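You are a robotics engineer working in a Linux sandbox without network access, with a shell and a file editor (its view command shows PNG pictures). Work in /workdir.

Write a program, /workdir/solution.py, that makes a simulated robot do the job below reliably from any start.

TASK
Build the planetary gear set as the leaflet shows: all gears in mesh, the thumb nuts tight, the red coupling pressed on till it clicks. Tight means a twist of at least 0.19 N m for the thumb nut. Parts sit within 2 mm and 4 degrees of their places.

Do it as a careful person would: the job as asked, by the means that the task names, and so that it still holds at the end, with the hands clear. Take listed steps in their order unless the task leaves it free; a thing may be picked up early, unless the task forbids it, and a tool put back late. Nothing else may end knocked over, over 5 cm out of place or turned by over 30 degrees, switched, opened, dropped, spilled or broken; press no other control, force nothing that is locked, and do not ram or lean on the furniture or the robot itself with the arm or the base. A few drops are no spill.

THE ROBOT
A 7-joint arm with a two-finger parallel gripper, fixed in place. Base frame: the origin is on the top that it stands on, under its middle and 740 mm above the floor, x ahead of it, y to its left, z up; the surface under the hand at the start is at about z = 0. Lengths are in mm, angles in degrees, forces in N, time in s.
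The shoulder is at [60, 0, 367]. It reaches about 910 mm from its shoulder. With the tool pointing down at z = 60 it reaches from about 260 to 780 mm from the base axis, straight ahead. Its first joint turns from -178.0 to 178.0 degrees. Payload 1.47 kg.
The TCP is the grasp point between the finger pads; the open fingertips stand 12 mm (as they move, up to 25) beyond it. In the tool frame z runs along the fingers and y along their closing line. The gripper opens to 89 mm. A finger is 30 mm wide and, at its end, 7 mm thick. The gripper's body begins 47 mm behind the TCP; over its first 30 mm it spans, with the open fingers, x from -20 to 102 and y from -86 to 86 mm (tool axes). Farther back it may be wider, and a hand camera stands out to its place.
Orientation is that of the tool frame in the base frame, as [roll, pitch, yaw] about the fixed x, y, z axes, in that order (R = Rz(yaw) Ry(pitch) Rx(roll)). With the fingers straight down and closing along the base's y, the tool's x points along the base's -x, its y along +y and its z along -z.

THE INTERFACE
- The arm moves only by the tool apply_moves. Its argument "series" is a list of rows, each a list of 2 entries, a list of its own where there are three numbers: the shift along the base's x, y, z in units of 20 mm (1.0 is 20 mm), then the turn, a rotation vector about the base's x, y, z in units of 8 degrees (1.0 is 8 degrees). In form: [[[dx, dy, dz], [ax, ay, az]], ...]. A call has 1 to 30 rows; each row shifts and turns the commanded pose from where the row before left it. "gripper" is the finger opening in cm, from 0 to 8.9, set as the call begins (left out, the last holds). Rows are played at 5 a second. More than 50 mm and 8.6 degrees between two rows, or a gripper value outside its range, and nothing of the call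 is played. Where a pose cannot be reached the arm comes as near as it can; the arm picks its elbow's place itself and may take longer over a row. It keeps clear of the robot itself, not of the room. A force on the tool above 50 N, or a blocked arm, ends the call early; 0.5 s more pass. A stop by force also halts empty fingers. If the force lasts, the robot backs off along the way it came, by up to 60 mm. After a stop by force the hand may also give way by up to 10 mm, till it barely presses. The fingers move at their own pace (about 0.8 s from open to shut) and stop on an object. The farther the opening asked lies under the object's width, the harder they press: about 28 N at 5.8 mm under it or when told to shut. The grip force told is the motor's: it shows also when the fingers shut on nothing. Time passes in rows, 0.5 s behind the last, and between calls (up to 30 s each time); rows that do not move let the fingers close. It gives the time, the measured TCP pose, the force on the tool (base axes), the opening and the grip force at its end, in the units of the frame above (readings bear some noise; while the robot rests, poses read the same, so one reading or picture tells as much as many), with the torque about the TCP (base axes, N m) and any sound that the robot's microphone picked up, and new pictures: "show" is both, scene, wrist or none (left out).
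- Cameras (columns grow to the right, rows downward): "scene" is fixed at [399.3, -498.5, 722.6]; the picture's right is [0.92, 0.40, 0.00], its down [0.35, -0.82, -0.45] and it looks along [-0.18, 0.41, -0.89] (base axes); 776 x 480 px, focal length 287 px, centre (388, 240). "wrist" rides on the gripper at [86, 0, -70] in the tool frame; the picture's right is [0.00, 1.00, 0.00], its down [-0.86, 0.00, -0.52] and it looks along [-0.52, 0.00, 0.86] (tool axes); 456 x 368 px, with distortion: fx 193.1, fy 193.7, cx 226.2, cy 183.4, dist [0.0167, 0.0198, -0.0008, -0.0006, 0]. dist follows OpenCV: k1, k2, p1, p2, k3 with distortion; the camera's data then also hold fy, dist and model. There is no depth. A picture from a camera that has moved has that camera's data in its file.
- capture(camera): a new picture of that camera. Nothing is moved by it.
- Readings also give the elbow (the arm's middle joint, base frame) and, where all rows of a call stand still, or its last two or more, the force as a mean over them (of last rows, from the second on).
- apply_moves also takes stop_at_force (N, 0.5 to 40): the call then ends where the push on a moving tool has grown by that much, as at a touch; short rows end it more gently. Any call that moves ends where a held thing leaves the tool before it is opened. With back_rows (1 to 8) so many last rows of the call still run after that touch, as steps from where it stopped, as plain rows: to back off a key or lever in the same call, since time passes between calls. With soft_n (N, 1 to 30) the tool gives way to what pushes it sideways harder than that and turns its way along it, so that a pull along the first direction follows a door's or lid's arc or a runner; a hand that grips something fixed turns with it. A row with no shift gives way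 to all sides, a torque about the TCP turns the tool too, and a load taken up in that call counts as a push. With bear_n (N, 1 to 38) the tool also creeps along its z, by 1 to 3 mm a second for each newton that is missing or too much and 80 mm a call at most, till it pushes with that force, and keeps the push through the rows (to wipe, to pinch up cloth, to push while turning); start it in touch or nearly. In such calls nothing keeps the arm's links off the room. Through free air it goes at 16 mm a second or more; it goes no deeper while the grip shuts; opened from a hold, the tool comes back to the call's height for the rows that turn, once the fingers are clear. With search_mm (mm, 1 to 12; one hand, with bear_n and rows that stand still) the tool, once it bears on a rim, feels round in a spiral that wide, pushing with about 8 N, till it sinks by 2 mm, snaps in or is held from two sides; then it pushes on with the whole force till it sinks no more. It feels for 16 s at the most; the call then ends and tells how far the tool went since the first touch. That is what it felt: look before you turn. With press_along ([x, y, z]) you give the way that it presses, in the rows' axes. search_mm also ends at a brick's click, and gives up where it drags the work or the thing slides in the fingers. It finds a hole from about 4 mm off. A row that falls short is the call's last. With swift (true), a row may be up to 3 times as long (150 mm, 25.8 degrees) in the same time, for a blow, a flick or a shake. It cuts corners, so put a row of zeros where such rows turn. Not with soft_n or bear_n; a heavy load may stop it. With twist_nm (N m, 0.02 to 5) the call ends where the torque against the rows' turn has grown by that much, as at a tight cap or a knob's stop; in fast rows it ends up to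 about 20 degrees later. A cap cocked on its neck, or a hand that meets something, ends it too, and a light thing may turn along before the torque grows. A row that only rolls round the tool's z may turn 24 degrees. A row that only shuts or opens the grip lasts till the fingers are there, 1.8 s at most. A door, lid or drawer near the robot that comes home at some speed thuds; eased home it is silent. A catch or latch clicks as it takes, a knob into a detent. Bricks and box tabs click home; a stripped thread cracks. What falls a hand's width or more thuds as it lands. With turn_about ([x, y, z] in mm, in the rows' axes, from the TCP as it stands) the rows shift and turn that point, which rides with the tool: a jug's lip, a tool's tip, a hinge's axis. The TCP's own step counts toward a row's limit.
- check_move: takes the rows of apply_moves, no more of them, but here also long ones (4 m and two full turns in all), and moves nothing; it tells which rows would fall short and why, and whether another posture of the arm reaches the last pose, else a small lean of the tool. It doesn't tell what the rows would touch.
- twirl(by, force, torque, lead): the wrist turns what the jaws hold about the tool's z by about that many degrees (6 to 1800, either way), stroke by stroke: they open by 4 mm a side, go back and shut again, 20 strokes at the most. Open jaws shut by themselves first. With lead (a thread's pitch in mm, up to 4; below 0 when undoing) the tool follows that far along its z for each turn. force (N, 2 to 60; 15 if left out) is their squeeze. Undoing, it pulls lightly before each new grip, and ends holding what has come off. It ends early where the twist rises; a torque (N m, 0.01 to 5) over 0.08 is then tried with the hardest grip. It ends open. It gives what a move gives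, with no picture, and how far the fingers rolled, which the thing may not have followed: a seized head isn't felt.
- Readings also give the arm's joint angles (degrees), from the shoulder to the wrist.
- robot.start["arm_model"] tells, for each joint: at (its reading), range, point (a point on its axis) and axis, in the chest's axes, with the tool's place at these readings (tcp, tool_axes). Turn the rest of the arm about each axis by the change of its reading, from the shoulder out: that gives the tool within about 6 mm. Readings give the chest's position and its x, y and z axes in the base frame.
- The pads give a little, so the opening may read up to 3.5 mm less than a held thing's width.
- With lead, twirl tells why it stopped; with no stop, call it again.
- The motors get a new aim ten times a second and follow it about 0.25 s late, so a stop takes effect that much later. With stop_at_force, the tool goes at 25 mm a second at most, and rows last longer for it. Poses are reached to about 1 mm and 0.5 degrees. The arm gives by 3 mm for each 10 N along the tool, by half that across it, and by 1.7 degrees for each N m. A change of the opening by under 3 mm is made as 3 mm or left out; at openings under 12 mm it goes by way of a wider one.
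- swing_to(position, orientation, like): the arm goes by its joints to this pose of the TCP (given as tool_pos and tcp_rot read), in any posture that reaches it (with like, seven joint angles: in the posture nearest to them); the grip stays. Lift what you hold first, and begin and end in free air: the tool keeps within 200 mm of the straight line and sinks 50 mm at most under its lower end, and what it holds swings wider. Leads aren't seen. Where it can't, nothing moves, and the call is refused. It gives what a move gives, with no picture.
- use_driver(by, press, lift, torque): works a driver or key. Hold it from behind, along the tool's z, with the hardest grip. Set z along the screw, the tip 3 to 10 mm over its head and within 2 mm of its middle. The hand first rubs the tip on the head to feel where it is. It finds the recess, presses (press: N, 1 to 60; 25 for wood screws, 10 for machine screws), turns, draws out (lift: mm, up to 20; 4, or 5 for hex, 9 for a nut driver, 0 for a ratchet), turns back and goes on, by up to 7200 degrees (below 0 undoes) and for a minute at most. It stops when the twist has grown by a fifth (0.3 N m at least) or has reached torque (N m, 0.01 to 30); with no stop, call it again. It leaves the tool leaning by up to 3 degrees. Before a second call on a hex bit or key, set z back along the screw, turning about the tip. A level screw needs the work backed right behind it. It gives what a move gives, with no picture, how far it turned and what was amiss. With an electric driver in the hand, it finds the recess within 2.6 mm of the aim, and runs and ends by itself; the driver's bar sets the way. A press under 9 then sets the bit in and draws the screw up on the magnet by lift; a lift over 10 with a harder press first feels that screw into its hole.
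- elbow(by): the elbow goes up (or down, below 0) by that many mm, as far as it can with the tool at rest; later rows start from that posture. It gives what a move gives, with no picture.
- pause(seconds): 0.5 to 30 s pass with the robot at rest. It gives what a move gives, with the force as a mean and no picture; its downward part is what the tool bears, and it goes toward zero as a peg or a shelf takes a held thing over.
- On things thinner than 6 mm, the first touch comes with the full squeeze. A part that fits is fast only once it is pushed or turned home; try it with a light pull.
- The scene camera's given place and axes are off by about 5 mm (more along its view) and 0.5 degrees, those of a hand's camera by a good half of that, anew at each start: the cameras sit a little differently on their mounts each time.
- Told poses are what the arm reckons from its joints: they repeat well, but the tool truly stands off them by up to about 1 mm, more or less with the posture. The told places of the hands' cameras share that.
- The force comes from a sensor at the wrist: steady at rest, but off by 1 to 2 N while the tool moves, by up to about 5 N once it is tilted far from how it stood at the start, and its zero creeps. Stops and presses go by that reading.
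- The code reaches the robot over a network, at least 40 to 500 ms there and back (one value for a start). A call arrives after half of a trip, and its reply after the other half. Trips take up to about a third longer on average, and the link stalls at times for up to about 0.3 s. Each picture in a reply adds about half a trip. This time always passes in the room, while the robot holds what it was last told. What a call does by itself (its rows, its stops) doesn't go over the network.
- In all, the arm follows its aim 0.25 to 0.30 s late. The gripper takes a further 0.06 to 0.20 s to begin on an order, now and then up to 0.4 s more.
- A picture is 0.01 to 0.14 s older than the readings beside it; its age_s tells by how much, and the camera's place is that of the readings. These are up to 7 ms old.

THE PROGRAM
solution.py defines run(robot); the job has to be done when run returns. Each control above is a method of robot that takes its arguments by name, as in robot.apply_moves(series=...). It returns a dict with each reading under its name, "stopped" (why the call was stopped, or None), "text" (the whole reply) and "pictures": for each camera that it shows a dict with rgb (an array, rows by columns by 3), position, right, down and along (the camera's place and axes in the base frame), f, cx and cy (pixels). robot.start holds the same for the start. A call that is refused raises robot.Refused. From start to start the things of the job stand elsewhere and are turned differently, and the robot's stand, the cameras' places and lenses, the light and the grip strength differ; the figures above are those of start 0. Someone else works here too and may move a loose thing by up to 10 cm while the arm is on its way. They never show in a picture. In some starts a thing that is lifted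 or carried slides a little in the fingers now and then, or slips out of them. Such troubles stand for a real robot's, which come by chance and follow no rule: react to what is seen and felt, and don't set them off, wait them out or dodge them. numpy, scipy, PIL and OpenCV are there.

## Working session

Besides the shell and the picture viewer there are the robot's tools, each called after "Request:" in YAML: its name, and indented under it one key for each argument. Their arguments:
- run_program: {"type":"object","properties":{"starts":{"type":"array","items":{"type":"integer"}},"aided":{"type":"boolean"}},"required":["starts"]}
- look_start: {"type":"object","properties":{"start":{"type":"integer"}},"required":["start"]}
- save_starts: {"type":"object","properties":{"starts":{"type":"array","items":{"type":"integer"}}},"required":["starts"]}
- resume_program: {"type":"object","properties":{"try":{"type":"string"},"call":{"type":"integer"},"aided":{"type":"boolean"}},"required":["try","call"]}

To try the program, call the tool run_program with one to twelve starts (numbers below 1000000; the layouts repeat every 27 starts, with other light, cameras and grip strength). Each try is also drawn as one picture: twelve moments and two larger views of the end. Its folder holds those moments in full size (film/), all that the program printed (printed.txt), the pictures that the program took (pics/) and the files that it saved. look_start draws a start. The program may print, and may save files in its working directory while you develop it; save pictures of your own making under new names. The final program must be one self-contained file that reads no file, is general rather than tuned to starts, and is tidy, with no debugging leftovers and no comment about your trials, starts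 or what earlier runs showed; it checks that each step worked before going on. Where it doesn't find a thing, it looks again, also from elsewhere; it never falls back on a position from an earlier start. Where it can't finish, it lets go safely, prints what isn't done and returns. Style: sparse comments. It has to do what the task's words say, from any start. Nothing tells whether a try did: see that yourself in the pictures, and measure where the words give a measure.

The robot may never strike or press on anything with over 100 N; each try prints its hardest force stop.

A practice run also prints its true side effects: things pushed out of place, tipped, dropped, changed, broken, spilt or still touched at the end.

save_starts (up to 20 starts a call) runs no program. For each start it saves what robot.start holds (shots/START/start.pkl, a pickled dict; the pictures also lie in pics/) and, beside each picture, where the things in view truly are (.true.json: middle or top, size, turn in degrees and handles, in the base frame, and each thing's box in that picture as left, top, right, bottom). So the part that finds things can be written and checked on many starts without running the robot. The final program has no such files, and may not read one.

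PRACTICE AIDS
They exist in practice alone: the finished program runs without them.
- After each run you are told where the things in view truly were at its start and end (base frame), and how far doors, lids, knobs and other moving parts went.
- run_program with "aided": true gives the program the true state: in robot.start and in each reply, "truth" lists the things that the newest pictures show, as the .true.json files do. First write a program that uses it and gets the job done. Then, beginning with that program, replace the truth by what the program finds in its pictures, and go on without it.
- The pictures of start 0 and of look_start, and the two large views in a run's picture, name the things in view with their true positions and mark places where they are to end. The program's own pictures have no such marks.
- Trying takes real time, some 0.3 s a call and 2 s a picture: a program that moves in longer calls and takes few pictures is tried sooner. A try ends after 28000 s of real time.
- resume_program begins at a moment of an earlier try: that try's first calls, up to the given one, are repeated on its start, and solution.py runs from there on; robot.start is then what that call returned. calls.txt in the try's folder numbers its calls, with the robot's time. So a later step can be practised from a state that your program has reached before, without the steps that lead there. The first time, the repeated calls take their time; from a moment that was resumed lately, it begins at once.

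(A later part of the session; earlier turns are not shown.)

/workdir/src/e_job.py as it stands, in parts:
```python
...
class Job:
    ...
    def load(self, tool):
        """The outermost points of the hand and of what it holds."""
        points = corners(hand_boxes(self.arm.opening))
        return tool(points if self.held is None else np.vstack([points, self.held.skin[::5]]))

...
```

```bash
cd /workdir; cut -c1-230 runs/014_start18/notes.txt | grep -v "match ring\|track True" | awk '/fit nut 0/{f=1} {if(!f) print}' | cut -c1-170| head -120
```

```text
2 t5   call swing_to {} [ 467.7 -111.8  330.1] | None | []
4 t7 place_carrier True 0.68 err[-1.8  3.   0.5] lean 0.0/0 dyaw 0.6
10 t22 calib [ 1.16 -0.62 -5.69 -0.29  0.11  0.05] 0.6 err[0.  0.8 0.5] lean 0.0/0 dyaw 0.7
10 t22 ==== fit ring 0
26 t49 survey 14 nut 1.57 [658.   4.   0.] 0; cover 1.57 [328. -70.   0.] 0; planet 1.55 [ 636. -206.    0.] 0; planet 1.53 [ 431. -252.   -0.] 0; planet 1.52 [ 628. -306
29 t76 sight ring 1.48 edge 0.71 moved [-0.46  0.56  0.  ] err[-0.7  1.2  0. ] lean 0.0/0 dyaw 0.1
32 t79  feel left 2.5 side [ 0.74 -1.18] F [0.1 0.1 0.2] True
34 t82 GRASP ring [ 314.34 -203.85    0.  ] tilt 0.0 cost -6.6 op 15.7 gf 27.5 off [-0.16 -0.18 -0.29] q [-41.  24.  -2. 155.  26.   2. -20.]
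37 t89 hold ring 0.62 [  1.23 -57.61  26.29] err[-1.   1.2  0. ] lean 0.5/1 dyaw 0.6
39 t92  feel left -1.29 side [-0.22 -0.32] F [ 0.2 -0.1 -5. ] False
40 t93 hold ring 0.67 [  1.48 -57.67  26.11] err[-0.7  0.5  0.1] lean 0.1/0 dyaw 0.5
44 t98  feel left 7.02 side [-0.47 -0.27] F [ 0.3 -0.5 -2.9] True
44 t98 INSERT ring 0 True foot [ 0.53 -0.47 25.42] q [-13.  29.  -7. 133.  12.  18.  -0.]
48 t103 ==== fit bush 0
51 t108 sight bush 1.57 edge 0.67 moved [-0.51  0.65  0.  ] err[-0.6  0.8  0.2] lean 0.0/0
54 t111  feel left -0.75 side [-0.29  1.32] F [-0.2  0.1  0. ] False
55 t112 GRASP bush [ 413.39 -313.22    0.  ] tilt 0.0 cost 12.99 op 23.2 gf 27.2 off [-0.09  1.12 -0.42] q [-35.  34.  -6. 128.  10.  19. -37.]
58 t118 hold bush 0.56 [10.29 -0.66 32.9 ] err[-0.5  0.3 -0.4] lean 0.8/0
60 t122  feel left 0.07 side [-0.07  0.14] F [ 0.  -0.2 -0.4] False
61 t123 hold bush 0.65 [10.56 -0.39 32.99] err[-1.2  1.  -0.2] lean 0.5/1
64 t127  feel left 5.96 side [ 0.01 -0.28] F [ 0.2 -0.2 -0.1] True
64 t127 INSERT bush 0 True foot [0.17 0.17 7.  ] q [-11.  31.  -3. 133.   6.  15.  -6.]
68 t132  match bush 0.7 err[-0.4  0.8  0.4] lean 0.0/0
68 t132 ==== fit pin 0
71 t136 sight pin 1.25 edge 0.41 moved [ 0.46 -0.34  0.  ] err[-1.   1.1  0. ] lean 0.0/0
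74 t140  feel left 0.57 side [-0.28 -0.56] F [-0.1  0.1 -0.1] False
75 t141 GRASP pin [524.98  13.06   0.  ] tilt 0.0 cost -6.9 op 12.0 gf 27.8 off [-0.08 -0.76  0.68] q [  1.  30.   0. 128.  -0.  22.  -0.]
78 t145 hold pin 0.39 [ 0.66 -0.59 58.63] err[-0.7  0.1  0.2] lean 0.2/0
80 t149  feel left 0.02 side [0.59 0.02] F [-0.1  0.1 -0.7] False
81 t150 hold pin 0.56 [-4.18 -0.63 56.07] err[-2.   0.7  1.7] lean 8.2/0
85 t155  feel left 16.49 side [0.31 0.01] F [-0.1  0.1  0.3] True
86 t162   call apply_moves {'bear_n': 8, 'search_mm': 4, 'press_along': [0, 0, -1]} [ 530.5 -116.5   63.3] | stopped in row 3: it sank and bears again, or is held from tw
88 t180   call apply_moves {'bear_n': 8, 'search_mm': 4, 'press_along': [0, 0, -1]} [ 530.7 -115.8   61.3] | None | ['the tool went since the first touch: [-0.9, 0.8, -1.
89 t181 INSERT pin 0 True foot [-0.31 -1.    4.91] q [ -8.  30.  -5. 132.   6.   9.  -5.]
93 t187  match pin 0.51 err[-0.3  1.3  0.1] lean 0.0/0
93 t187 ==== fit pin 1
96 t191 sight pin 1.2 edge 0.38 moved [0.7  0.11 0.  ] err[-0.2  0.4  0. ] lean 0.0/0
99 t195  feel left -0.23 side [0.37 0.44] F [0.1 0.  0.1] False
100 t196 GRASP pin [434.83  18.36   0.  ] tilt 0.0 cost -6.9 op 12.0 gf 27.9 off [-0.03  0.34 -0.22] q [  4.  20.  -1. 148.   1.  12.  -1.]
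103 t202 hold pin 0.48 [-0.01 -0.25 57.58] err[-0.8  0.2  0.1] lean 0.5/1
105 t206  feel left 0.07 side [0.21 0.84] F [-0.3  0.  -0.5] False
106 t207 hold pin 0.57 [-0.1  -0.28 57.6 ] err[-0.9  0.9  0.1] lean 0.3/1
110 t212  feel left 6.04 side [0.32 0.16] F [0.  0.2 0.2] True
110 t212 INSERT pin 1 True foot [-0.01  0.45  5.06] q [ -4.  26.  -5. 135.   7.  19.   3.]
114 t218  match pin 0.58 err[-0.3  0.9 -0.1] lean 0.0/0
114 t218 ==== fit pin 2
117 t222 sight pin 1.26 edge 0.45 moved [ 0.38 -0.42  0.  ] err[-0.7  0.6  0. ] lean 0.0/0
120 t226  feel left -0.12 side [-0.07  0.17] F [-0.3  0.3 -0.1] False
121 t227 GRASP pin [ 639.27 -132.37    0.  ] tilt 0.0 cost -6.9 op 12.0 gf 27.4 off [0.03 0.17 0.18] q [-8. 47. -5. 96.  6. 38. -4.]
124 t233 hold pin 0.48 [-0.13 -0.36 57.9 ] err[-0.8  1.3 -0.3] lean 0.3/0
126 t238  feel left -0.41 side [-0.46 -0.19] F [ 0.   0.2 -0.3] False
127 t238 hold pin 0.56 [-0.4  -0.41 57.77] err[-0.4  0.6  0. ] lean 0.3/0
131 t244  feel left 6.09 side [ 0.07 -0.39] F [0.  0.4 0.6] True
131 t244 INSERT pin 2 True foot [0.21 0.04 5.11] q [ -8.  27.  -9. 134.  12.  20.  12.]
135 t250  match pin 0.57 err[-1.   0.7 -0. ] lean 0.0/0
135 t250 ==== fit planet 0
138 t254 sight planet 1.44 edge 0.49 moved [0.58 0.05 0.  ] err[-0.2  0.7  0.3] lean 0.0/0 dyaw -0.5
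141 t258  feel left -0.16 side [0.41 0.47] F [-0.3  0.3 -0.3] False
142 t259 GRASP planet [ 430.79 -252.27   -0.  ] tilt 0.0 cost 1.55 op 21.6 gf 27.6 off [0.41 0.27 0.14] q [-27.  31.  -6. 132.  10.  18. -27.]
145 t265 hold planet 0.75 [-0.3  -0.6  40.52] err[-0.2  0.4 -0.5] lean 0.3/1 dyaw 0.2
147 t268  feel left -0.68 side [ 0.27 -0.08] F [-0.6  0.  -1.9] False
148 t269 hold planet 0.76 [-0.53 -0.9  40.44] err[-0.4  0.2 -0.3] lean 0.3/0 dyaw -0.2
152 t277  feel left 5.77 side [-0.18 -0.1 ] F [-0.3  0.5  0.6] True
152 t277 INSERT planet 0 True foot [-0.05 -0.09 21.78] q [-15.  32.   1. 123.   0.  24. -32.]
156 t283  match planet 0.59 err[-0.4  1.1  0.6] lean 0.0/0 dyaw 0.3
156 t283 ==== fit planet 1
159 t288 sight planet 1.44 edge 0.5 moved [-0.28 -0.1   0.  ] err[-0.5  0.3  0.3] lean 0.0/0 dyaw -0.2
162 t291  feel left -0.27 side [ 0.64 -0.33] F [-0.3  0.1 -0.1] False
163 t293 GRASP planet [ 636.46 -206.67    0.  ] tilt 0.0 cost 0.35 op 22.1 gf 27.7 off [ 0.44 -0.63  0.84] q [-15.  52.  -6.  89.   7.  40.  -4.]
166 t298 hold planet 0.58 [-0.65 -0.22 41.04] err[-0.2  0.7  0.1] lean 0.3/0 dyaw 0.1
168 t301  feel left -0.67 side [-0.92 -0.42] F [-0.3  0.3 -1.4] False
169 t302 hold planet 0.6 [-0.61 -0.45 41.07] err[-0.7  0.7  0.1] lean 0.4/0 dyaw 0.2
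173 t309  feel left 6.1 side [ 0.61 -0.38] F [-0.7  0.4  0. ] True
173 t309 INSERT planet 1 True foot [ 0.26  0.7  22.09] q [ -0.  27.  -9. 134.  11.  20.  26.]
177 t315  match planet 0.6 err[-1.2  0.8  0.5] lean 0.0/0 dyaw 0.1
177 t315 ==== fit planet 2
180 t320 sight planet 1.42 edge 0.48 moved [-0.04  0.14  0.  ] err[-0.2  0.7  0.3] lean 0.0/0 dyaw 0.0
183 t324  feel left 0.43 side [ 0.36 -0.23] F [-0.4  0.3  0. ] False
184 t326 GRASP planet [ 627.84 -306.27    0.  ] tilt 0.0 cost 0.35 op 21.6 gf 27.7 off [ 0.26 -0.23  0.74] q [-23.  58.  -8.  77.   9.  45.  -5.]
187 t333 hold planet 0.54 [-0.47 -0.   40.88] err[-0.6  0.5 -0.2] lean 0.3/0 dyaw -0.1
189 t335  feel left -0.11 side [-0.14  0.61] F [-0.6  0.4 -1.3] False
190 t336 hold planet 0.54 [-0.57 -0.14 40.83] err[0.1 0.2 0.3] lean 0.2/0 dyaw 0.3
194 t344  feel left 6.23 side [0.23 0.22] F [-0.9 -0.2  0.4] True
194 t344 INSERT planet 2 True foot [-0.26  0.03 22.23] q [ -7.  27. -10. 133.  12.  21.  19.]
198 t350  match planet 0.6 err[-0.8  0.6  0.5] lean 0.0/0 dyaw -0.0
198 t350 ==== fit sun 0
201 t355 sight sun 1.24 edge 0.49 moved [ 1.95 -0.02  0.  ] err[ 0.6  0.8 -0.5] lean 0.0/0 dyaw 0.3
204 t359  feel left 0.9 side [0.84 0.37] F [-0.4  0.2 -0.1] False
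205 t360 GRASP sun [769.61  65.84  -0.  ] tilt 5.0 cost -1.58 op 12.0 gf 27.7 off [ 0.64 -0.03  0.77] q [ 8. 67. -4. 57.  2. 51. 20.]
208 t367 hold sun 0.42 [-6.28 -0.21 63.46] err[-0.7 -0.1 -0.2] lean 0.0/0 dyaw -0.4
210 t371  feel left 0.36 side [ 0.07 -0.6 ] F [ 0.1 -0.1 -1. ] False
211 t372 hold sun 0.48 [-6.4  -0.67 63.45] err[-0.1  0.8  0.3] lean 0.2/0 dyaw 0.2
215 t377  feel left 6.13 side [ 0.84 -0.67] F [-0.5  0.3  0.1] True
215 t377 INSERT sun 0 True foot [ 0.35  0.86 13.12] q [ -5.  25.  -8. 135.   7.  15.   9.]
219 t383  match sun 0.51 err[-1.3  0.9  0.8] lean 0.0/0 dyaw 2.5
219 t383 ==== fit cover 0
222 t387 sight cover 1.53 edge 0.66 moved [0.25 0.08 0.  ] err[-0.7  0.5 -0.2] lean 0.0/0 dyaw 0.5
225 t391  feel left -0.49 side [-0.54  0.54] F [-0.1 -0.1  0. ] False
226 t392 GRASP cover [328.34 -69.54   0.  ] tilt 0.0 cost 0.35 op 29.1 gf 27.8 off [-0.64  0.44 -0.37] q [-15.  19.   3. 164.  10.  -4.  -8.]
229 t398 hold cover 0.63 [ 0.79 -0.59 32.4 ] err[-0.8  0.7  0.3] lean 0.4/0 dyaw 0.3
233 t405  feel left 5.29 side [0.11 0.38] F [-0.4 -0.5  0.2] True
233 t405 INSERT cover 0 True foot [-0.34  0.17 47.3 ] q [ -6.  25.  -7. 132.   8.  23. -20.]
237 t411  match cover 0.61 err[-0.2  0.9 -0.3] lean 0.0/0 dyaw 0.3
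```

```bash
cd /workdir; for s in 18 11 8; do echo == $s; cut -c1-400 runs/014_start$s/notes.txt | grep -v "match ring" | awk '/fit nut 0/{f=1} {if(f) print}' | grep -v "sight\|hold\|GRASP" | head -$((s==18?42:s==11?0:22)); done
```

```text
== 18
237 t411 ==== fit nut 0
243 t420  feel left 0.06 side [ 1.27 -0.88] F [-0.3  0.3  0.2] False
247 t427 track True [ 503.05 -110.92    0.11] -101.57
249 t429  feel left 0.37 side [-0.04  0.3 ] F [-0.3  0.3 -0.6] False
250 t430 track True [ 502.71 -111.27   -0.09] -101.45
254 t435  feel left 5.94 side [-0.23 -0.03] F [0.  0.9 0.1] True
254 t435 INSERT nut 0 True foot [ 0.14 -0.12 59.95] q [  1.  27. -17. 127.  16.  28.  28.]
261 t445  feel left 2.44 side [ 1.43 -0.1 ] F [0.  0.3 0.1] True
261 t445 RECOVER <run_path>.Trouble: the fingers do not get around the nut
268 t454  feel left -0.12 side [ 0.03 -1.  ] F [-0.2  0.   0. ] False
271 t532   call twirl {'by': 1800, 'force': 15, 'torque': 0.24, 'lead': 1.0} [ 507.2 -136.8   99.8] | None | ['fingers rolled: 1130.0', 'strokes: 7']
275 t600   call twirl {'by': 1800, 'force': 15, 'torque': 0.24, 'lead': 1.0} [ 502.9 -145.4   94.9] | None | ['fingers rolled: 720.0', 'strokes: 5']
278 t663   call twirl {'by': 1800, 'force': 15, 'torque': 0.24, 'lead': 1.0} [ 501.1 -145.5   95.1] | the twist at the wrist rose to the torque asked for | ['fingers rolled: 477.0', 'strokes: 5']
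286 t676 track True [ 496.85 -113.21    1.28] -100.17
286 t676  match nut 0.78 err[0.1 0.9 1. ] lean 0.0/0
286 t676 ==== fit nut 1
302 t703 survey 3 nut 1.53 [ 759. -268.    0.] 0; nut 1.50 [ 703. -203.    0.] 0; coupling 1.40 [ 196. -269.    0.] 0
308 t718  feel left -0.29 side [0.02 0.37] F [-0.9  0.3 -0.2] False
312 t726 track True [ 495.78 -113.57    0.17] -98.78
314 t728  feel left 1.27 side [ 0.63 -0.01] F [-0.4  0.5 -0.9] False
315 t729 track True [ 495.57 -113.47    0.01] -98.79
319 t734  feel left 5.41 side [-0.26 -0.55] F [-0.7  0.3 -0.2] True
319 t734 INSERT nut 1 True foot [ 0.66 -0.24 59.4 ] q [-26.  26.  15. 128. -15.  28. -41.]
326 t745  feel left -0.05 side [-0.32  1.01] F [-0.6  0.6 -0.4] False
328 t779   call twirl {'by': 1800, 'force': 15, 'torque': 0.24, 'lead': 1.0} [517.1 -86.6 107.6] | the grip shut on nothing | ['fingers rolled: 170.0', 'strokes: 2']
330 t781   STOP [517.1 -87.  107.4] stopped in row 1: the force on the tool passed its limit at 69 N (the readings are from after the stop); the commanded pose is now the measured one
342 t796  feel left 2.49 side [0.28 0.31] F [-0.8  0.8  0.7] True
342 t796 RECOVER <run_path>.Trouble: the fingers do not get around the nut
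349 t806  feel left 2.5 side [0.88 0.41] F [-0.7  0.4  0.4] True
349 t806 RECOVER <run_path>.Trouble: the fingers do not get around the nut
356 t815  feel left 2.79 side [ 0.28 -0.09] F [-0.8  0.7  0.7] True
356 t815 RECOVER <run_path>.Trouble: the fingers do not get around the nut
363 t824  feel left 2.55 side [ 0.48 -0.89] F [-0.7  0.7  0.5] True
363 t824 RECOVER <run_path>.Trouble: the fingers do not get around the nut
370 t833  feel left 2.9 side [ 0.48 -0.09] F [-0.9  0.7  0.7] True
370 t833 RECOVER <run_path>.Trouble: the fingers do not get around the nut
== 11
== 8
258 t450 ==== fit nut 0
264 t458  feel left 0.11 side [-0.08 -0.01] F [-0.1  0.2  0.8] False
268 t465 track True [491.84  33.43  -0.08] -161.67
270 t467  feel left 0.02 side [0.14 0.35] F [-0.2  0.3  0. ] False
271 t468 track True [491.71  33.53   0.12] -161.71
272 t470  feel left 9.19 side [ 0.76 -0.23] F [-0.8  0.4  1. ] True
273 t479   call apply_moves {'bear_n': 8, 'search_mm': 4, 'press_along': [0, 0, -1]} [467.    6.9  93.7] | stopped in row 3: it sank and bears again, or is held from two sides; the commanded pose is now the measured one | ['the tool went since the first touch: [-1.5, 0.2, -3.8]', 'stopped in row 3: it sank and bears again, or is held from two sides; the commanded pose is now the measured one']
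274 t480 INSERT nut 0 True foot [ 1.05 -0.13 59.48] q [  4.  17.  -3. 141.   2.  23. -38.]
278 t488  feel left 1.08 side [-0.06 -0.05] F [-1.1 -0.9  3.3] False
282 t554   call twirl {'by': 1800, 'force': 15, 'torque': 0.24, 'lead': 1.0} [466.2   6.5  91.2] | None | ['fingers rolled: 1060.0', 'strokes: 7']
285 t617   call twirl {'by': 1800, 'force': 15, 'torque': 0.24, 'lead': 1.0} [460.8  10.2 101.4] | None | ['fingers rolled: 720.0', 'strokes: 5']
287 t620   call twirl {'by': 1800, 'force': 15, 'torque': 0.24, 'lead': 1.0} [471.2  14.3 106. ] | the grip shut on nothing | ['fingers rolled: 0.0', 'strokes: 0']
289 t622   STOP [472.5  12.7 105.7] stopped in row 1: the force on the tool passed its limit at 65 N (the readings are from after the stop); the commanded pose is now the measured one
298 t635 RECOVER <run_path>.Trouble: the arm did not get through: out of reach
302 t640 RECOVER <run_path>.Trouble: the arm did not get through: out of reach
306 t645 RECOVER <run_path>.Trouble: the arm did not get through: out of reach
310 t650 RECOVER <run_path>.Trouble: the arm did not get through: out of reach
314 t655 RECOVER <run_path>.Trouble: the arm did not get through: out of reach
```

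```bash
cd /workdir; cat > dev/dump.py <<'E'
import sys,pickle,numpy as np
np.set_printoptions(precision=1,suppress=True,linewidth=200)
log=pickle.load(open(f'runs/{sys.argv[1]}/log.pkl','rb'))
for i in range(int(sys.argv[2]),min(int(sys.argv[3])+1,len(log))):
    m,k,d=log[i]
    if 'tool_pos' not in d: print(i,m,d.get('text',d.get('refused',''))[:int(sys.argv[4]) if len(sys.argv)>4 else 100].replace('\n',' ')); continue
    s=np.array(k.get('series',[[[0]*3]*2]),float); o={a:(round(b,2) if isinstance(b,float) else b) for a,b in k.items() if a not in('series','like','position','orientation')}
    print(i,m[:5],len(s),s[:,0].sum(0)*20,(s[:,1].sum(0)*8),*[f'{a[:6]}={b}' for a,b in o.items()],'>',np.array(d['tool_pos']),np.array(d['tcp_rot']),'F',np.array(d['wrist_force']),'M',d['moment'],d['opening'],np.array(d['joint angles']).round().astype(int),(d['stopped'] or '')[:40])
E
python3 dev/dump.py 014_start18 254 285; python3 dev/dump.py 014_start18 326 331; echo; python3 dev/dump.py 010_start18 215 221; grep -n twirl dev/phys.py
```

```text
254 apply 7 [ -0.4  -0.4 -16. ] [ 0.  -0.4 -0. ] stop_a=5 > [ 514.4 -146.2   93.8] [-179.9   -0.3  -57.3] F [0.  0.9 0.1] M [-0.11, 0.01, 0.01] 24.9 [  1  27 -17 127  16  28  28] stopped in row 7: the force on the tool 
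255 apply 1 [0. 0. 0.] [0. 0. 0.] grippe=3.09 > [ 514.3 -146.3   93.7] [-179.9   -0.3  -57.3] F [-0.2  0.4 -0.1] M [-0.07, -0.03, 0.0] 30.8 [  1  27 -17 127  16  28  28] 
256 apply 4 [ 0.  0. 40.] [0. 0. 0.] > [ 513.6 -146.   133.5] [-179.9   -0.3  -57.3] F [ 0.   0.4 -0.5] M [-0.06, 0.0, 0.0] 30.8 [  3  21 -20 127  13  33  30] 
257 apply 12 [  0.6   0.6 -16.6] [ 0.   0.3 75.9] grippe=3.3 > [ 515.9 -145.4  117.2] [-180.     0.1   18.9] F [-0.5  0.4  0.1] M [-0.07, -0.07, 0.01] 33.6 [-12  22  -5 127   4  31 -39] 
258 apply 1 [-1.7 -0.  -0.3] [ 0.  -0.1 -0.3] > [ 513.6 -145.6  116.4] [-180.     0.    18.3] F [-0.3  0.5  0. ] M [-0.08, -0.04, 0.01] 33.6 [-12  22  -6 127   4  31 -39] 
259 apply 1 [0.6 0.2 0.5] [-0.  -0.   0.3] > [ 514.6 -145.   117.5] [-180.     0.    18.3] F [-0.5  0.4 -0.1] M [-0.08, -0.09, 0.0] 33.6 [-12  22  -6 127   4  31 -39] 
260 apply 1 [-0.4 -0.4 -0.6] [-0.  -0.   0.3] > [ 513.4 -145.8  116.3] [180.    0.   18.8] F [-0.2  0.4 -0.3] M [-0.08, -0.03, 0.01] 33.6 [-12  22  -5 127   4  31 -40] 
261 apply 5 [  0.8   0.4 -20.4] [ 0.   0.  -0.2] stop_a=5.0 > [ 515.6 -145.5   98.4] [-179.9    0.    18.8] F [0.  0.3 0.1] M [-0.06, -0.02, 0.0] 33.6 [-13  25  -5 127   4  28 -40] stopped in row 5: the force on the tool 
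262 apply 1 [0. 0. 0.] [0. 0. 0.] grippe=3.96 > [ 515.1 -145.    98.7] [180.    0.1  18.8] F [-0.5  0.4  0. ] M [-0.05, -0.08, 0.0] 39.5 [-12  25  -5 127   4  28 -40] 
263 apply 4 [ 0.  0. 40.] [0. 0. 0.] > [ 514.4 -145.3  138.9] [180.    0.   18.9] F [-0.1  0.4  0. ] M [-0.07, -0.02, 0.0] 39.5 [-12  19  -6 127   3  34 -39] 
264 apply 3 [ -0.2  -0.1 -22. ] [ 0.   0.  -0.3] grippe=3.3 > [ 514.  -145.4  116.2] [180.    0.1  18.3] F [-0.2  0.5 -0.1] M [-0.09, -0.04, -0.01] 32.8 [-12  22  -5 127   4  31 -39] 
265 apply 1 [ 0.2 -0.   0.7] [ 0.  -0.1  0.3] > [ 514.8 -144.5  117.5] [180.    0.   18.4] F [-0.3  0.1 -0.4] M [-0.02, -0.05, 0.0] 32.8 [-12  22  -5 127   4  31 -39] 
266 apply 1 [-0.6 -0.9 -0.6] [0.  0.  0.2] > [ 514.6 -146.1  116.4] [-180.     0.    18.8] F [-0.3  0.5  0.2] M [-0.08, -0.04, 0.01] 32.8 [-12  22  -5 127   4  31 -39] 
267 apply 1 [-0.4  0.7  0.5] [-0.  -0.  -0.2] > [ 514.  -145.1  117.5] [-180.     0.    18.3] F [-0.5  0.4 -0.3] M [-0.06, -0.07, 0.0] 32.8 [-12  22  -5 127   4  31 -39] 
268 apply 5 [  0.2  -0.3 -21.6] [-0.  -0.   0.3] stop_a=5.0 > [ 514.2 -146.4   95.8] [180.    0.   18.8] F [-0.2  0.   0. ] M [-0.06, -0.05, 0.01] 32.8 [-13  25  -5 127   4  28 -40] 
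269 apply 1 [-0.   1.   0.1] [ 0.  0. -0.] > [ 513.4 -145.6   96. ] [180.    0.   18.8] F [ 0.  -0.1  0.3] M [-0.09, -0.03, 0.0] 32.8 [-13  25  -5 127   4  28 -40] 
270 apply 1 [ 0.8  0.2 -0.1] [ 0.  0. -0.] > [ 514.4 -145.3   95.9] [180.    0.   18.8] F [-0.5 -0.5  0.1] M [-0.08, -0.04, 0.02] 32.5 [-13  25  -5 127   4  28 -40] 
271 twirl 1 [0. 0. 0.] [0. 0. 0.] by=1800 force=15 torque=0.24 lead=1.0 > [ 507.2 -136.8   99.8] [179.4   0.1 148.9] F [-0.4  0.6  0. ] M [-0.12, -0.07, 0.0] 86.5 [ 29  33 -44 127  42  36 164] 
272 apply 1 [ 7.  -8.6 -3.9] [-0.5  0.4  0. ] > [ 513.8 -145.6   95.5] [179.8  -0.2 148.9] F [-0.4  0.1  0.2] M [-0.03, -0.07, 0.0] 86.5 [ 27  35 -44 124  42  37 164] 
273 apply 1 [0.4 0.2 0.4] [-0.3 -0.1  0. ] > [ 514.9 -145.    96.9] [180.    0.3 148.9] F [-0.7  0.5 -0.1] M [-0.08, -0.11, 0.01] 86.5 [ 27  35 -44 124  42  36 164] 
274 apply 1 [-0.7 -0.4 -1. ] [0.2 0.3 0. ] > [ 513.6 -145.7   95.6] [-179.7   -0.4  148.9] F [-0.3  0.2  0.1] M [-0.04, -0.04, 0.02] 86.5 [ 27  36 -44 124  42  37 164] 
275 twirl 1 [0. 0. 0.] [0. 0. 0.] by=1800 force=15 torque=0.24 lead=1.0 > [ 502.9 -145.4   94.9] [179.6   0.1 148.6] F [-0.5  0.3 -0.2] M [-0.06, -0.08, 0.0] 83.7 [ 27  34 -44 127  42  35 163] 
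276 apply 1 [11.3 -0.   1. ] [-0.3  0.3  0. ] > [ 513.7 -146.1   96.2] [-179.9   -0.2  148.6] F [-0.4  0.4 -0.1] M [-0.08, -0.07, 0.01] 83.7 [ 27  35 -44 124  42  37 164] 
277 apply 1 [ 0.5  0.7 -0.3] [-0.  -0.2  0. ] > [ 514.5 -145.6   96.2] [-179.9   -0.2  148.6] F [-0.2  0.5 -0.1] M [-0.1, -0.03, 0.0] 83.7 [ 27  35 -44 124  42  37 165] 
278 twirl 1 [0. 0. 0.] [0. 0. 0.] by=1800 force=15 torque=0.24 lead=1.0 > [ 501.1 -145.5   95.1] [ 179.5    0.2 -107.4] F [-0.2  0.6 -0.2] M [-0.11, -0.04, 0.0] 82.9 [  8  27 -25 128  23  30  73] the twist at the wrist rose to the torqu
279 apply 1 [13.1  0.1 -1.7] [-0.3 -0.4  0. ] > [ 514.4 -145.6   93.5] [ 179.8   -0.2 -107.5] F [-0.6  0.4 -0.3] M [-0.08, -0.09, 0.01] 82.9 [  8  28 -24 126  23  30  74] 
280 apply 3 [0. 0. 0.] [0. 0. 0.] > [ 514.3 -145.4   93.8] [ 179.8   -0.2 -107.5] F [-0.4  0.4 -0.4] M [-0.08, -0.06, 0.0] 82.9 [  8  28 -24 126  23  30  74] 
281 apply 1 [0. 0. 0.] [0. 0. 0.] grippe=0.0 > [ 510.  -144.4   91.7] [ 179.2    0.2 -107.3] F [-8.1  1.7  0.7] M [0.01, 0.04, 0.06] 23.2 [  7  28 -24 126  23  30  73] 
282 apply 1 [0. 0. 0.] [ 0.  -0.  -1.5] > [ 510.  -144.5   91.7] [ 179.3    0.2 -108.1] F [-7.2  1.6  0.5] M [-0.01, 0.07, 0.3] 23.2 [  8  28 -24 126  23  30  74] 
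283 apply 1 [0. 0. 0.] [0. 0. 0.] grippe=3.1 > [ 510.1 -144.5   91.7] [ 179.3    0.2 -108.2] F [-0.6  0.4 -0.1] M [-0.08, -0.09, -0.01] 30.5 [  8  28 -24 126  23  30  74] 
284 apply 4 [ 0.  0. 40.] [0. 0. 0.] > [ 514.3 -145.   133.6] [-180.     0.2 -108.8] F [ 0.   0.1 -0.7] M [-0.03, -0.01, 0.0] 30.5 [ 10  22 -28 126  19  35  78] 
285 apply 14 [-15.5  19.4  -0.7] [-4.1 -2.2 92.8] grippe=7.0 > [ 499.  -125.7  132.8] [-179.8   -5.3  -16. ] F [-0.2  0.4 -0.2] M [-0.08, -0.04, 0.0] 69.7 [ -4  15 -11 136   8  23  -6] 
326 apply 5 [ -0.3   0.8 -21.6] [ 0.  -0.1  0.1] stop_a=5.0 > [517.8 -84.4  96. ] [179.9   0.1 -38.9] F [-0.6  0.6 -0.4] M [-0.12, -0.1, 0.0] 33.6 [-13  24   2 129  -2  27  30] 
327 apply 1 [ 0.3 -1.   0. ] [ 0.  -0.1  0. ] > [518.3 -85.3  96. ] [-179.8    0.   -38.6] F [-0.7  0.3 -0.5] M [-0.07, -0.14, 0.01] 33.6 [-13  24   2 129  -2  27  29] 
328 twirl 1 [0. 0. 0.] [0. 0. 0.] by=1800 force=15 torque=0.24 lead=1.0 > [517.1 -86.6 107.6] [177.8   0.4 -34.1] F [-0.7  0.7  0. ] M [-0.12, -0.12, 0.0] 0.0 [ -8  22  -2 128  -2  30  26] the grip shut on nothing
329 apply 1 [  1.    1.2 -14.1] [ 1.6 -1.6  0. ] > [516.9 -87.1 107.3] [-180.     0.2  -34.2] F [-17.2   1.   32.5] M [-0.1, 0.2, 0.02] 0.0 [-10  22  -1 129   1  29  23] 
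330 apply 1 [  1.2   1.7 -13.8] [-0.1 -0.2  0.1] > [517.1 -87.  107.4] [179.6   0.3 -34.3] F [-1.5  0.8  2.4] M [-0.08, -0.07, 0.0] 0.0 [-10  22  -1 129   0  29  24] stopped in row 1: the force on the tool 
331 apply 1 [  1.    1.6 -13.9] [ 0.2 -0.5  0.2] > [517.  -87.  107.3] [179.9   0.1 -34.4] F [-18.5   1.1  33.3] M [-0.12, 0.31, 0.04] 0.0 [-10  22  -1 130   0  28  23] 

215 apply 11 [ -0.1   0.5 -30.7] [ 0.3  0.4 -0.1] stop_a=6 > [ 514.3 -146.3   98.3] [-179.8    0.1  -71.1] F [0.2 0.4 0.2] M [-0.05, -0.01, 0.04] 23.2 [-28  25  10 127  -9  28  59] stopped in row 11: the force on the tool
216 twirl 1 [0. 0. 0.] [0. 0. 0.] by=1800 force=15 torque=0.25 lead=1.0 > [ 514.1 -145.7   95.8] [179.7   0.7 148.4] F [-0.2  0.  -0.2] M [-0.01, -0.03, 0.01] 35.6 [ 22  32 -38 126  38  33 167] 
217 twirl 1 [0. 0. 0.] [0. 0. 0.] by=1800 force=15 torque=0.25 lead=1.0 > [ 514.4 -146.    93.9] [-179.3    0.7  148.6] F [-0.2  0.6  0. ] M [-0.09, -0.04, 0.0] 35.6 [ 27  35 -43 125  42  35 165] 
218 twirl 1 [0. 0. 0.] [0. 0. 0.] by=1800 force=15 torque=0.25 lead=1.0 > [ 514.3 -146.5   93.3] [179.7  -0.6 -47.3] F [-0.4  0.6  0. ] M [-0.1, -0.06, 0.0] 35.6 [ -5  26 -12 127  11  28  22] the twist at the wrist rose to the torqu
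219 apply 1 [0. 0. 0.] [0. 0. 0.] grippe=3.1 > [ 514.3 -146.5   93.2] [179.7  -0.6 -47.3] F [-0.2  0.5  0. ] M [-0.07, -0.04, 0.0] 30.5 [ -5  26 -12 127  11  28  22] 
220 apply 3 [ 0.  0. 90.] [0. 0. 0.] > [ 513.3 -145.7  183.2] [179.7  -0.6 -47.2] F [-0.3  0.4 -0.2] M [-0.06, -0.05, 0.0] 30.5 [ -2  14 -16 126   5  40  26] 
221 capture taken
97:            arm.call('twirl',by=1800,force=15,torque=0.25,lead=1.0); say('twirl'); print(arm.reply['text'][:600])
```

```bash
cd /workdir; python3 dev/dump.py 014_start8 277 289 | cut -c1-230; echo; for s in 11; do grep -n "twirl\|STOP\|RECOV\|fit nut\|match nut" runs/014_start$s/notes.txt | cut -c1-220|head -12; done; python3 - <<'E'
import pickle
for s in (11,18,8):
  log=pickle.load(open(f'/workdir/runs/014_start{s}/log.pkl','rb'))
  for i,(m,k,d) in enumerate(log):
    if m=='twirl': print(s,i,'before',log[i-1][2]['opening'],log[i-1][2]['tool_pos'],log[i-1][2]['joint angles'][6],'after',d['opening'],d['tool_pos'],d['fingers rolled'],d['strokes'],round(d['clock']-log[i-1][2]['clock']))
E
ls runs/014_start18/film
```

```text
277 apply 12 [  1.1  -0.2 -16.5] [ -0.3  -0.9 -80.2] grippe=3.3 > [468.    6.7 117.3] [-179.7    0.   -41.5] F [-0.2  0.2  0.7] M [-0.03, -0.04, 0.01] 33.2 [ 15  13 -13 142   7  25  37] 
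278 apply 5 [ -0.2  -0.  -21.2] [-0.2  0.2 -0.2] stop_a=5.0 > [467.7   6.6  97.2] [179.9  -0.1 -41.9] F [-1.1 -0.9  3.3] M [-0.02, -0.08, 0.0] 33.2 [ 14  17 -12 142   9  22  36] 
279 apply 1 [ 0.1  0.1 -1.1] [ 0.1  0.  -0. ] > [467.9   6.5  97. ] [-179.9   -0.2  -41.8] F [-1.9 -1.   5.4] M [0.03, -0.11, 0.01] 32.9 [ 14  17 -12 142   9  22  36] 
280 apply 1 [-0.1  0.2 -0.9] [ 0.1  0.2 -0.1] > [468.6   7.   97.1] [-179.9    0.2  -41.8] F [-1.4 -1.5  5.4] M [0.05, -0.09, 0.0] 33.2 [ 14  17 -12 142   9  22  36] 
281 apply 1 [-0.8 -0.3 -1. ] [-0.2 -0.1 -0.1] > [466.9   7.3  92.9] [179.7   0.  -42.3] F [-1.4 -0.5  1.5] M [-0.03, -0.04, 0.01] 32.9 [ 14  18 -12 142   9  22  37] 
282 twirl 1 [0. 0. 0.] [0. 0. 0.] by=1800 force=15 torque=0.24 lead=1.0 > [466.2   6.5  91.2] [-179.8   -0.4  158.2] F [-0.3  0.1  0.8] M [-0.04, -0.01, 0.01] 36.0 [ 46  24 -41 140  37  27 176] 
283 apply 1 [1.6 0.2 4.9] [ 0.  -0.4  0. ] > [467.5   6.6  96. ] [179.6   0.  158.2] F [0.  0.2 0.8] M [-0.02, -0.01, 0.0] 36.4 [ 48  24 -43 140  38  27 175] 
284 apply 1 [0.3 0.1 0.1] [-0.4  0.1  0. ] > [467.7   6.8  95.9] [-179.9    0.1  158.2] F [-0.1  0.2  0.6] M [-0.02, -0.02, 0.0] 36.4 [ 49  24 -44 140  38  27 175] 
285 twirl 1 [0. 0. 0.] [0. 0. 0.] by=1800 force=15 torque=0.24 lead=1.0 > [460.8  10.2 101.4] [-179.2   -0.9  152.2] F [-0.1  0.4  0.7] M [-0.06, -0.02, 0.0] 83.6 [ 63  30 -56 139  47  34 176] 
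286 apply 1 [ 7.  -3.5 -5.3] [ 0.3 -1.2  0. ] > [467.5   6.7  96.4] [-180.    -0.1  152.2] F [-0.2  0.5  0.6] M [-0.08, -0.04, 0.01] 83.6 [ 61  31 -55 138  50  33 173] 
287 twirl 1 [0. 0. 0.] [0. 0. 0.] by=1800 force=15 torque=0.24 lead=1.0 > [471.2  14.3 106. ] [178.5   0.1 152.5] F [-0.3  0.6  0.6] M [-0.09, -0.05, 0.01] 0.0 [ 62  29 -56 138  50  34 173] the grip shut on nothing
288 apply 1 [ -3.4  -7.6 -12.4] [-1.3  0.8  0. ] > [472.3  12.6 105.7] [179.1   0.  152.9] F [-6.4 10.9 30.9] M [0.22, 0.0, 0.05] 0.0 [ 62  30 -56 138  49  34 173] 
289 apply 1 [ -4.5  -5.9 -12.1] [-0.8  0.4 -0.4] > [472.5  12.7 105.7] [178.8   0.1 153. ] F [-0.9  0.7  3.1] M [-0.06, -0.03, 0.02] 0.0 [ 62  29 -56 138  49  34 173] stopped in row 1: the force on the tool 

169:253 t426 ==== fit nut 0
181:281 t525   call twirl {'by': 1800, 'force': 15, 'torque': 0.24, 'lead': 1.0} [447.2  52.1  97. ] | None | ['fingers rolled: 950.0', 'strokes: 6']
182:285 t593   call twirl {'by': 1800, 'force': 15, 'torque': 0.24, 'lead': 1.0} [443.   50.9  98.3] | None | ['fingers rolled: 720.0', 'strokes: 5']
183:287 t669   call twirl {'by': 1800, 'force': 15, 'torque': 0.24, 'lead': 1.0} [454.8  51.8  98. ] | the twist at the wrist rose to the torque asked for | ['fingers rolled: 581.0', 'strokes: 6']
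185:297 t681  match nut 0.81 err[ 0.5  0.3 -0.1] lean 0.0/0
186:297 t681 ==== fit nut 1
198:322 t782   call twirl {'by': 1800, 'force': 15, 'torque': 0.24, 'lead': 1.0} [444.  113.  103.7] | None | ['fingers rolled: 890.0', 'strokes: 6']
199:326 t788   call twirl {'by': 1800, 'force': 15, 'torque': 0.24, 'lead': 1.0} [438.3 108.6 105.6] | the jaws are shut, and hold nothing | ['fingers rolled: 0.0', 'strokes: 0']
200:328 t789   STOP [439.8 109.2 105.7] stopped in row 1: the force on the tool passed its limit at 69 N (the readings are from after the stop); the commanded pose is now the measured one
201:333 t797 RECOVER <run_path>.Trouble: the nut holds only 0.00 N m
202:337 t802 RECOVER <run_path>.Trouble: the arm did not get through: out of reach
203:341 t807 RECOVER <run_path>.Trouble: the arm did not get through: out of reach
11 281 before 33.2 [456.9, 52.0, 95.8] -27.4 after 86.1 [447.2, 52.1, 97.0] 950.0 6 66
11 285 before 86.1 [458.3, 52.5, 97.0] 172.2 after 83.2 [443.0, 50.9, 98.3] 720.0 5 65
11 287 before 83.2 [457.8, 52.7, 95.8] 173.2 after 83.2 [454.8, 51.8, 98.0] 581.0 6 75
11 322 before 33.2 [441.5, 113.5, 95.7] 33.6 after 87.2 [444.0, 113.0, 103.7] 890.0 6 69
11 326 before 87.2 [440.9, 113.4, 95.3] 172.1 after 0.0 [438.3, 108.6, 105.6] 0.0 0 3
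18 271 before 32.5 [514.4, -145.3, 95.9] -39.6 after 86.5 [507.2, -136.8, 99.8] 1130.0 7 76
18 275 before 86.5 [513.6, -145.7, 95.6] 164.1 after 83.7 [502.9, -145.4, 94.9] 720.0 5 64
18 278 before 83.7 [514.5, -145.6, 96.2] 164.6 after 82.9 [501.1, -145.5, 95.1] 477.0 5 62
18 328 before 33.6 [518.3, -85.3, 96.0] 29.3 after 0.0 [517.1, -86.6, 107.6] 170.0 2 33
8 282 before 32.9 [466.9, 7.3, 92.9] 36.9 after 36.0 [466.2, 6.5, 91.2] 1060.0 7 64
8 285 before 36.4 [467.7, 6.8, 95.9] 175.4 after 83.6 [460.8, 10.2, 101.4] 720.0 5 60
8 287 before 83.6 [467.5, 6.7, 96.4] 172.6 after 0.0 [471.2, 14.3, 106.0] 0.0 0 2
00_0s.png
01_26s.png
02_77s.png
03_101s.png
04_128s.png
05_162s.png
06_226s.png
07_278s.png
08_343s.png
09_427s.png
10_699s.png
11_837s.png
```

```bash
cd /workdir; python3 - <<'E'
import pickle
for s,rng in ((18,range(284,290)),(18,range(316,373)),(8,range(272,317)),(11,range(316,356))):
  log=pickle.load(open(f'/workdir/runs/014_start{s}/log.pkl','rb')); last=None
  for i in rng:
    T=[(t['centre'],t['tilt'],t['foot_top_z']) for t in log[i][2].get('truth',[]) if t['name']=='thumb nut' and t['centre'][2]>40]
    if T and T!=last: print(s,i,T); last=T
E
python3 -c "
import cv2
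im=cv2.imread('/workdir/runs/014_start18/film.png'); print(im.shape)"
```

```text
18 284 [([509.0, -148.0, 65.0], 0, [53.0, 77.0])]
18 316 [([509.0, -148.0, 65.0], 0, [53.0, 77.0]), ([519.0, -86.0, 82.0], 1, [70.0, 94.0])]
18 317 [([509.0, -148.0, 65.0], 0, [53.0, 77.0]), ([520.0, -85.0, 82.0], 1, [69.0, 94.0])]
18 318 [([509.0, -148.0, 65.0], 0, [53.0, 77.0]), ([519.0, -86.0, 82.0], 0, [70.0, 95.0])]
18 319 [([509.0, -148.0, 65.0], 0, [53.0, 77.0]), ([519.0, -86.0, 71.0], 0, [59.0, 83.0])]
18 328 [([511.0, -145.0, 65.0], 0, [53.0, 77.0]), ([521.0, -83.0, 71.0], 0, [59.0, 83.0])]
8 272 [([468.0, 6.0, 75.0], 1, [63.0, 88.0])]
8 273 [([466.0, 6.0, 71.0], 0, [59.0, 84.0])]
8 275 [([466.0, 6.0, 71.0], 0, [59.0, 83.0])]
8 282 [([466.0, 6.0, 69.0], 0, [57.0, 81.0])]
8 285 [([463.0, 9.0, 67.0], 0, [55.0, 79.0])]
8 287 [([453.0, -11.0, 67.0], 0, [55.0, 79.0])]
11 316 [([454.0, 52.0, 65.0], 0, [53.0, 77.0]), ([441.0, 113.0, 71.0], 0, [59.0, 83.0])]
11 322 [([456.0, 52.0, 65.0], 0, [53.0, 77.0]), ([443.0, 113.0, 69.0], 0, [57.0, 81.0])]
11 326 [([459.0, 59.0, 65.0], 0, [53.0, 77.0]), ([445.0, 120.0, 69.0], 0, [57.0, 81.0])]
(1000, 1280, 3)
```

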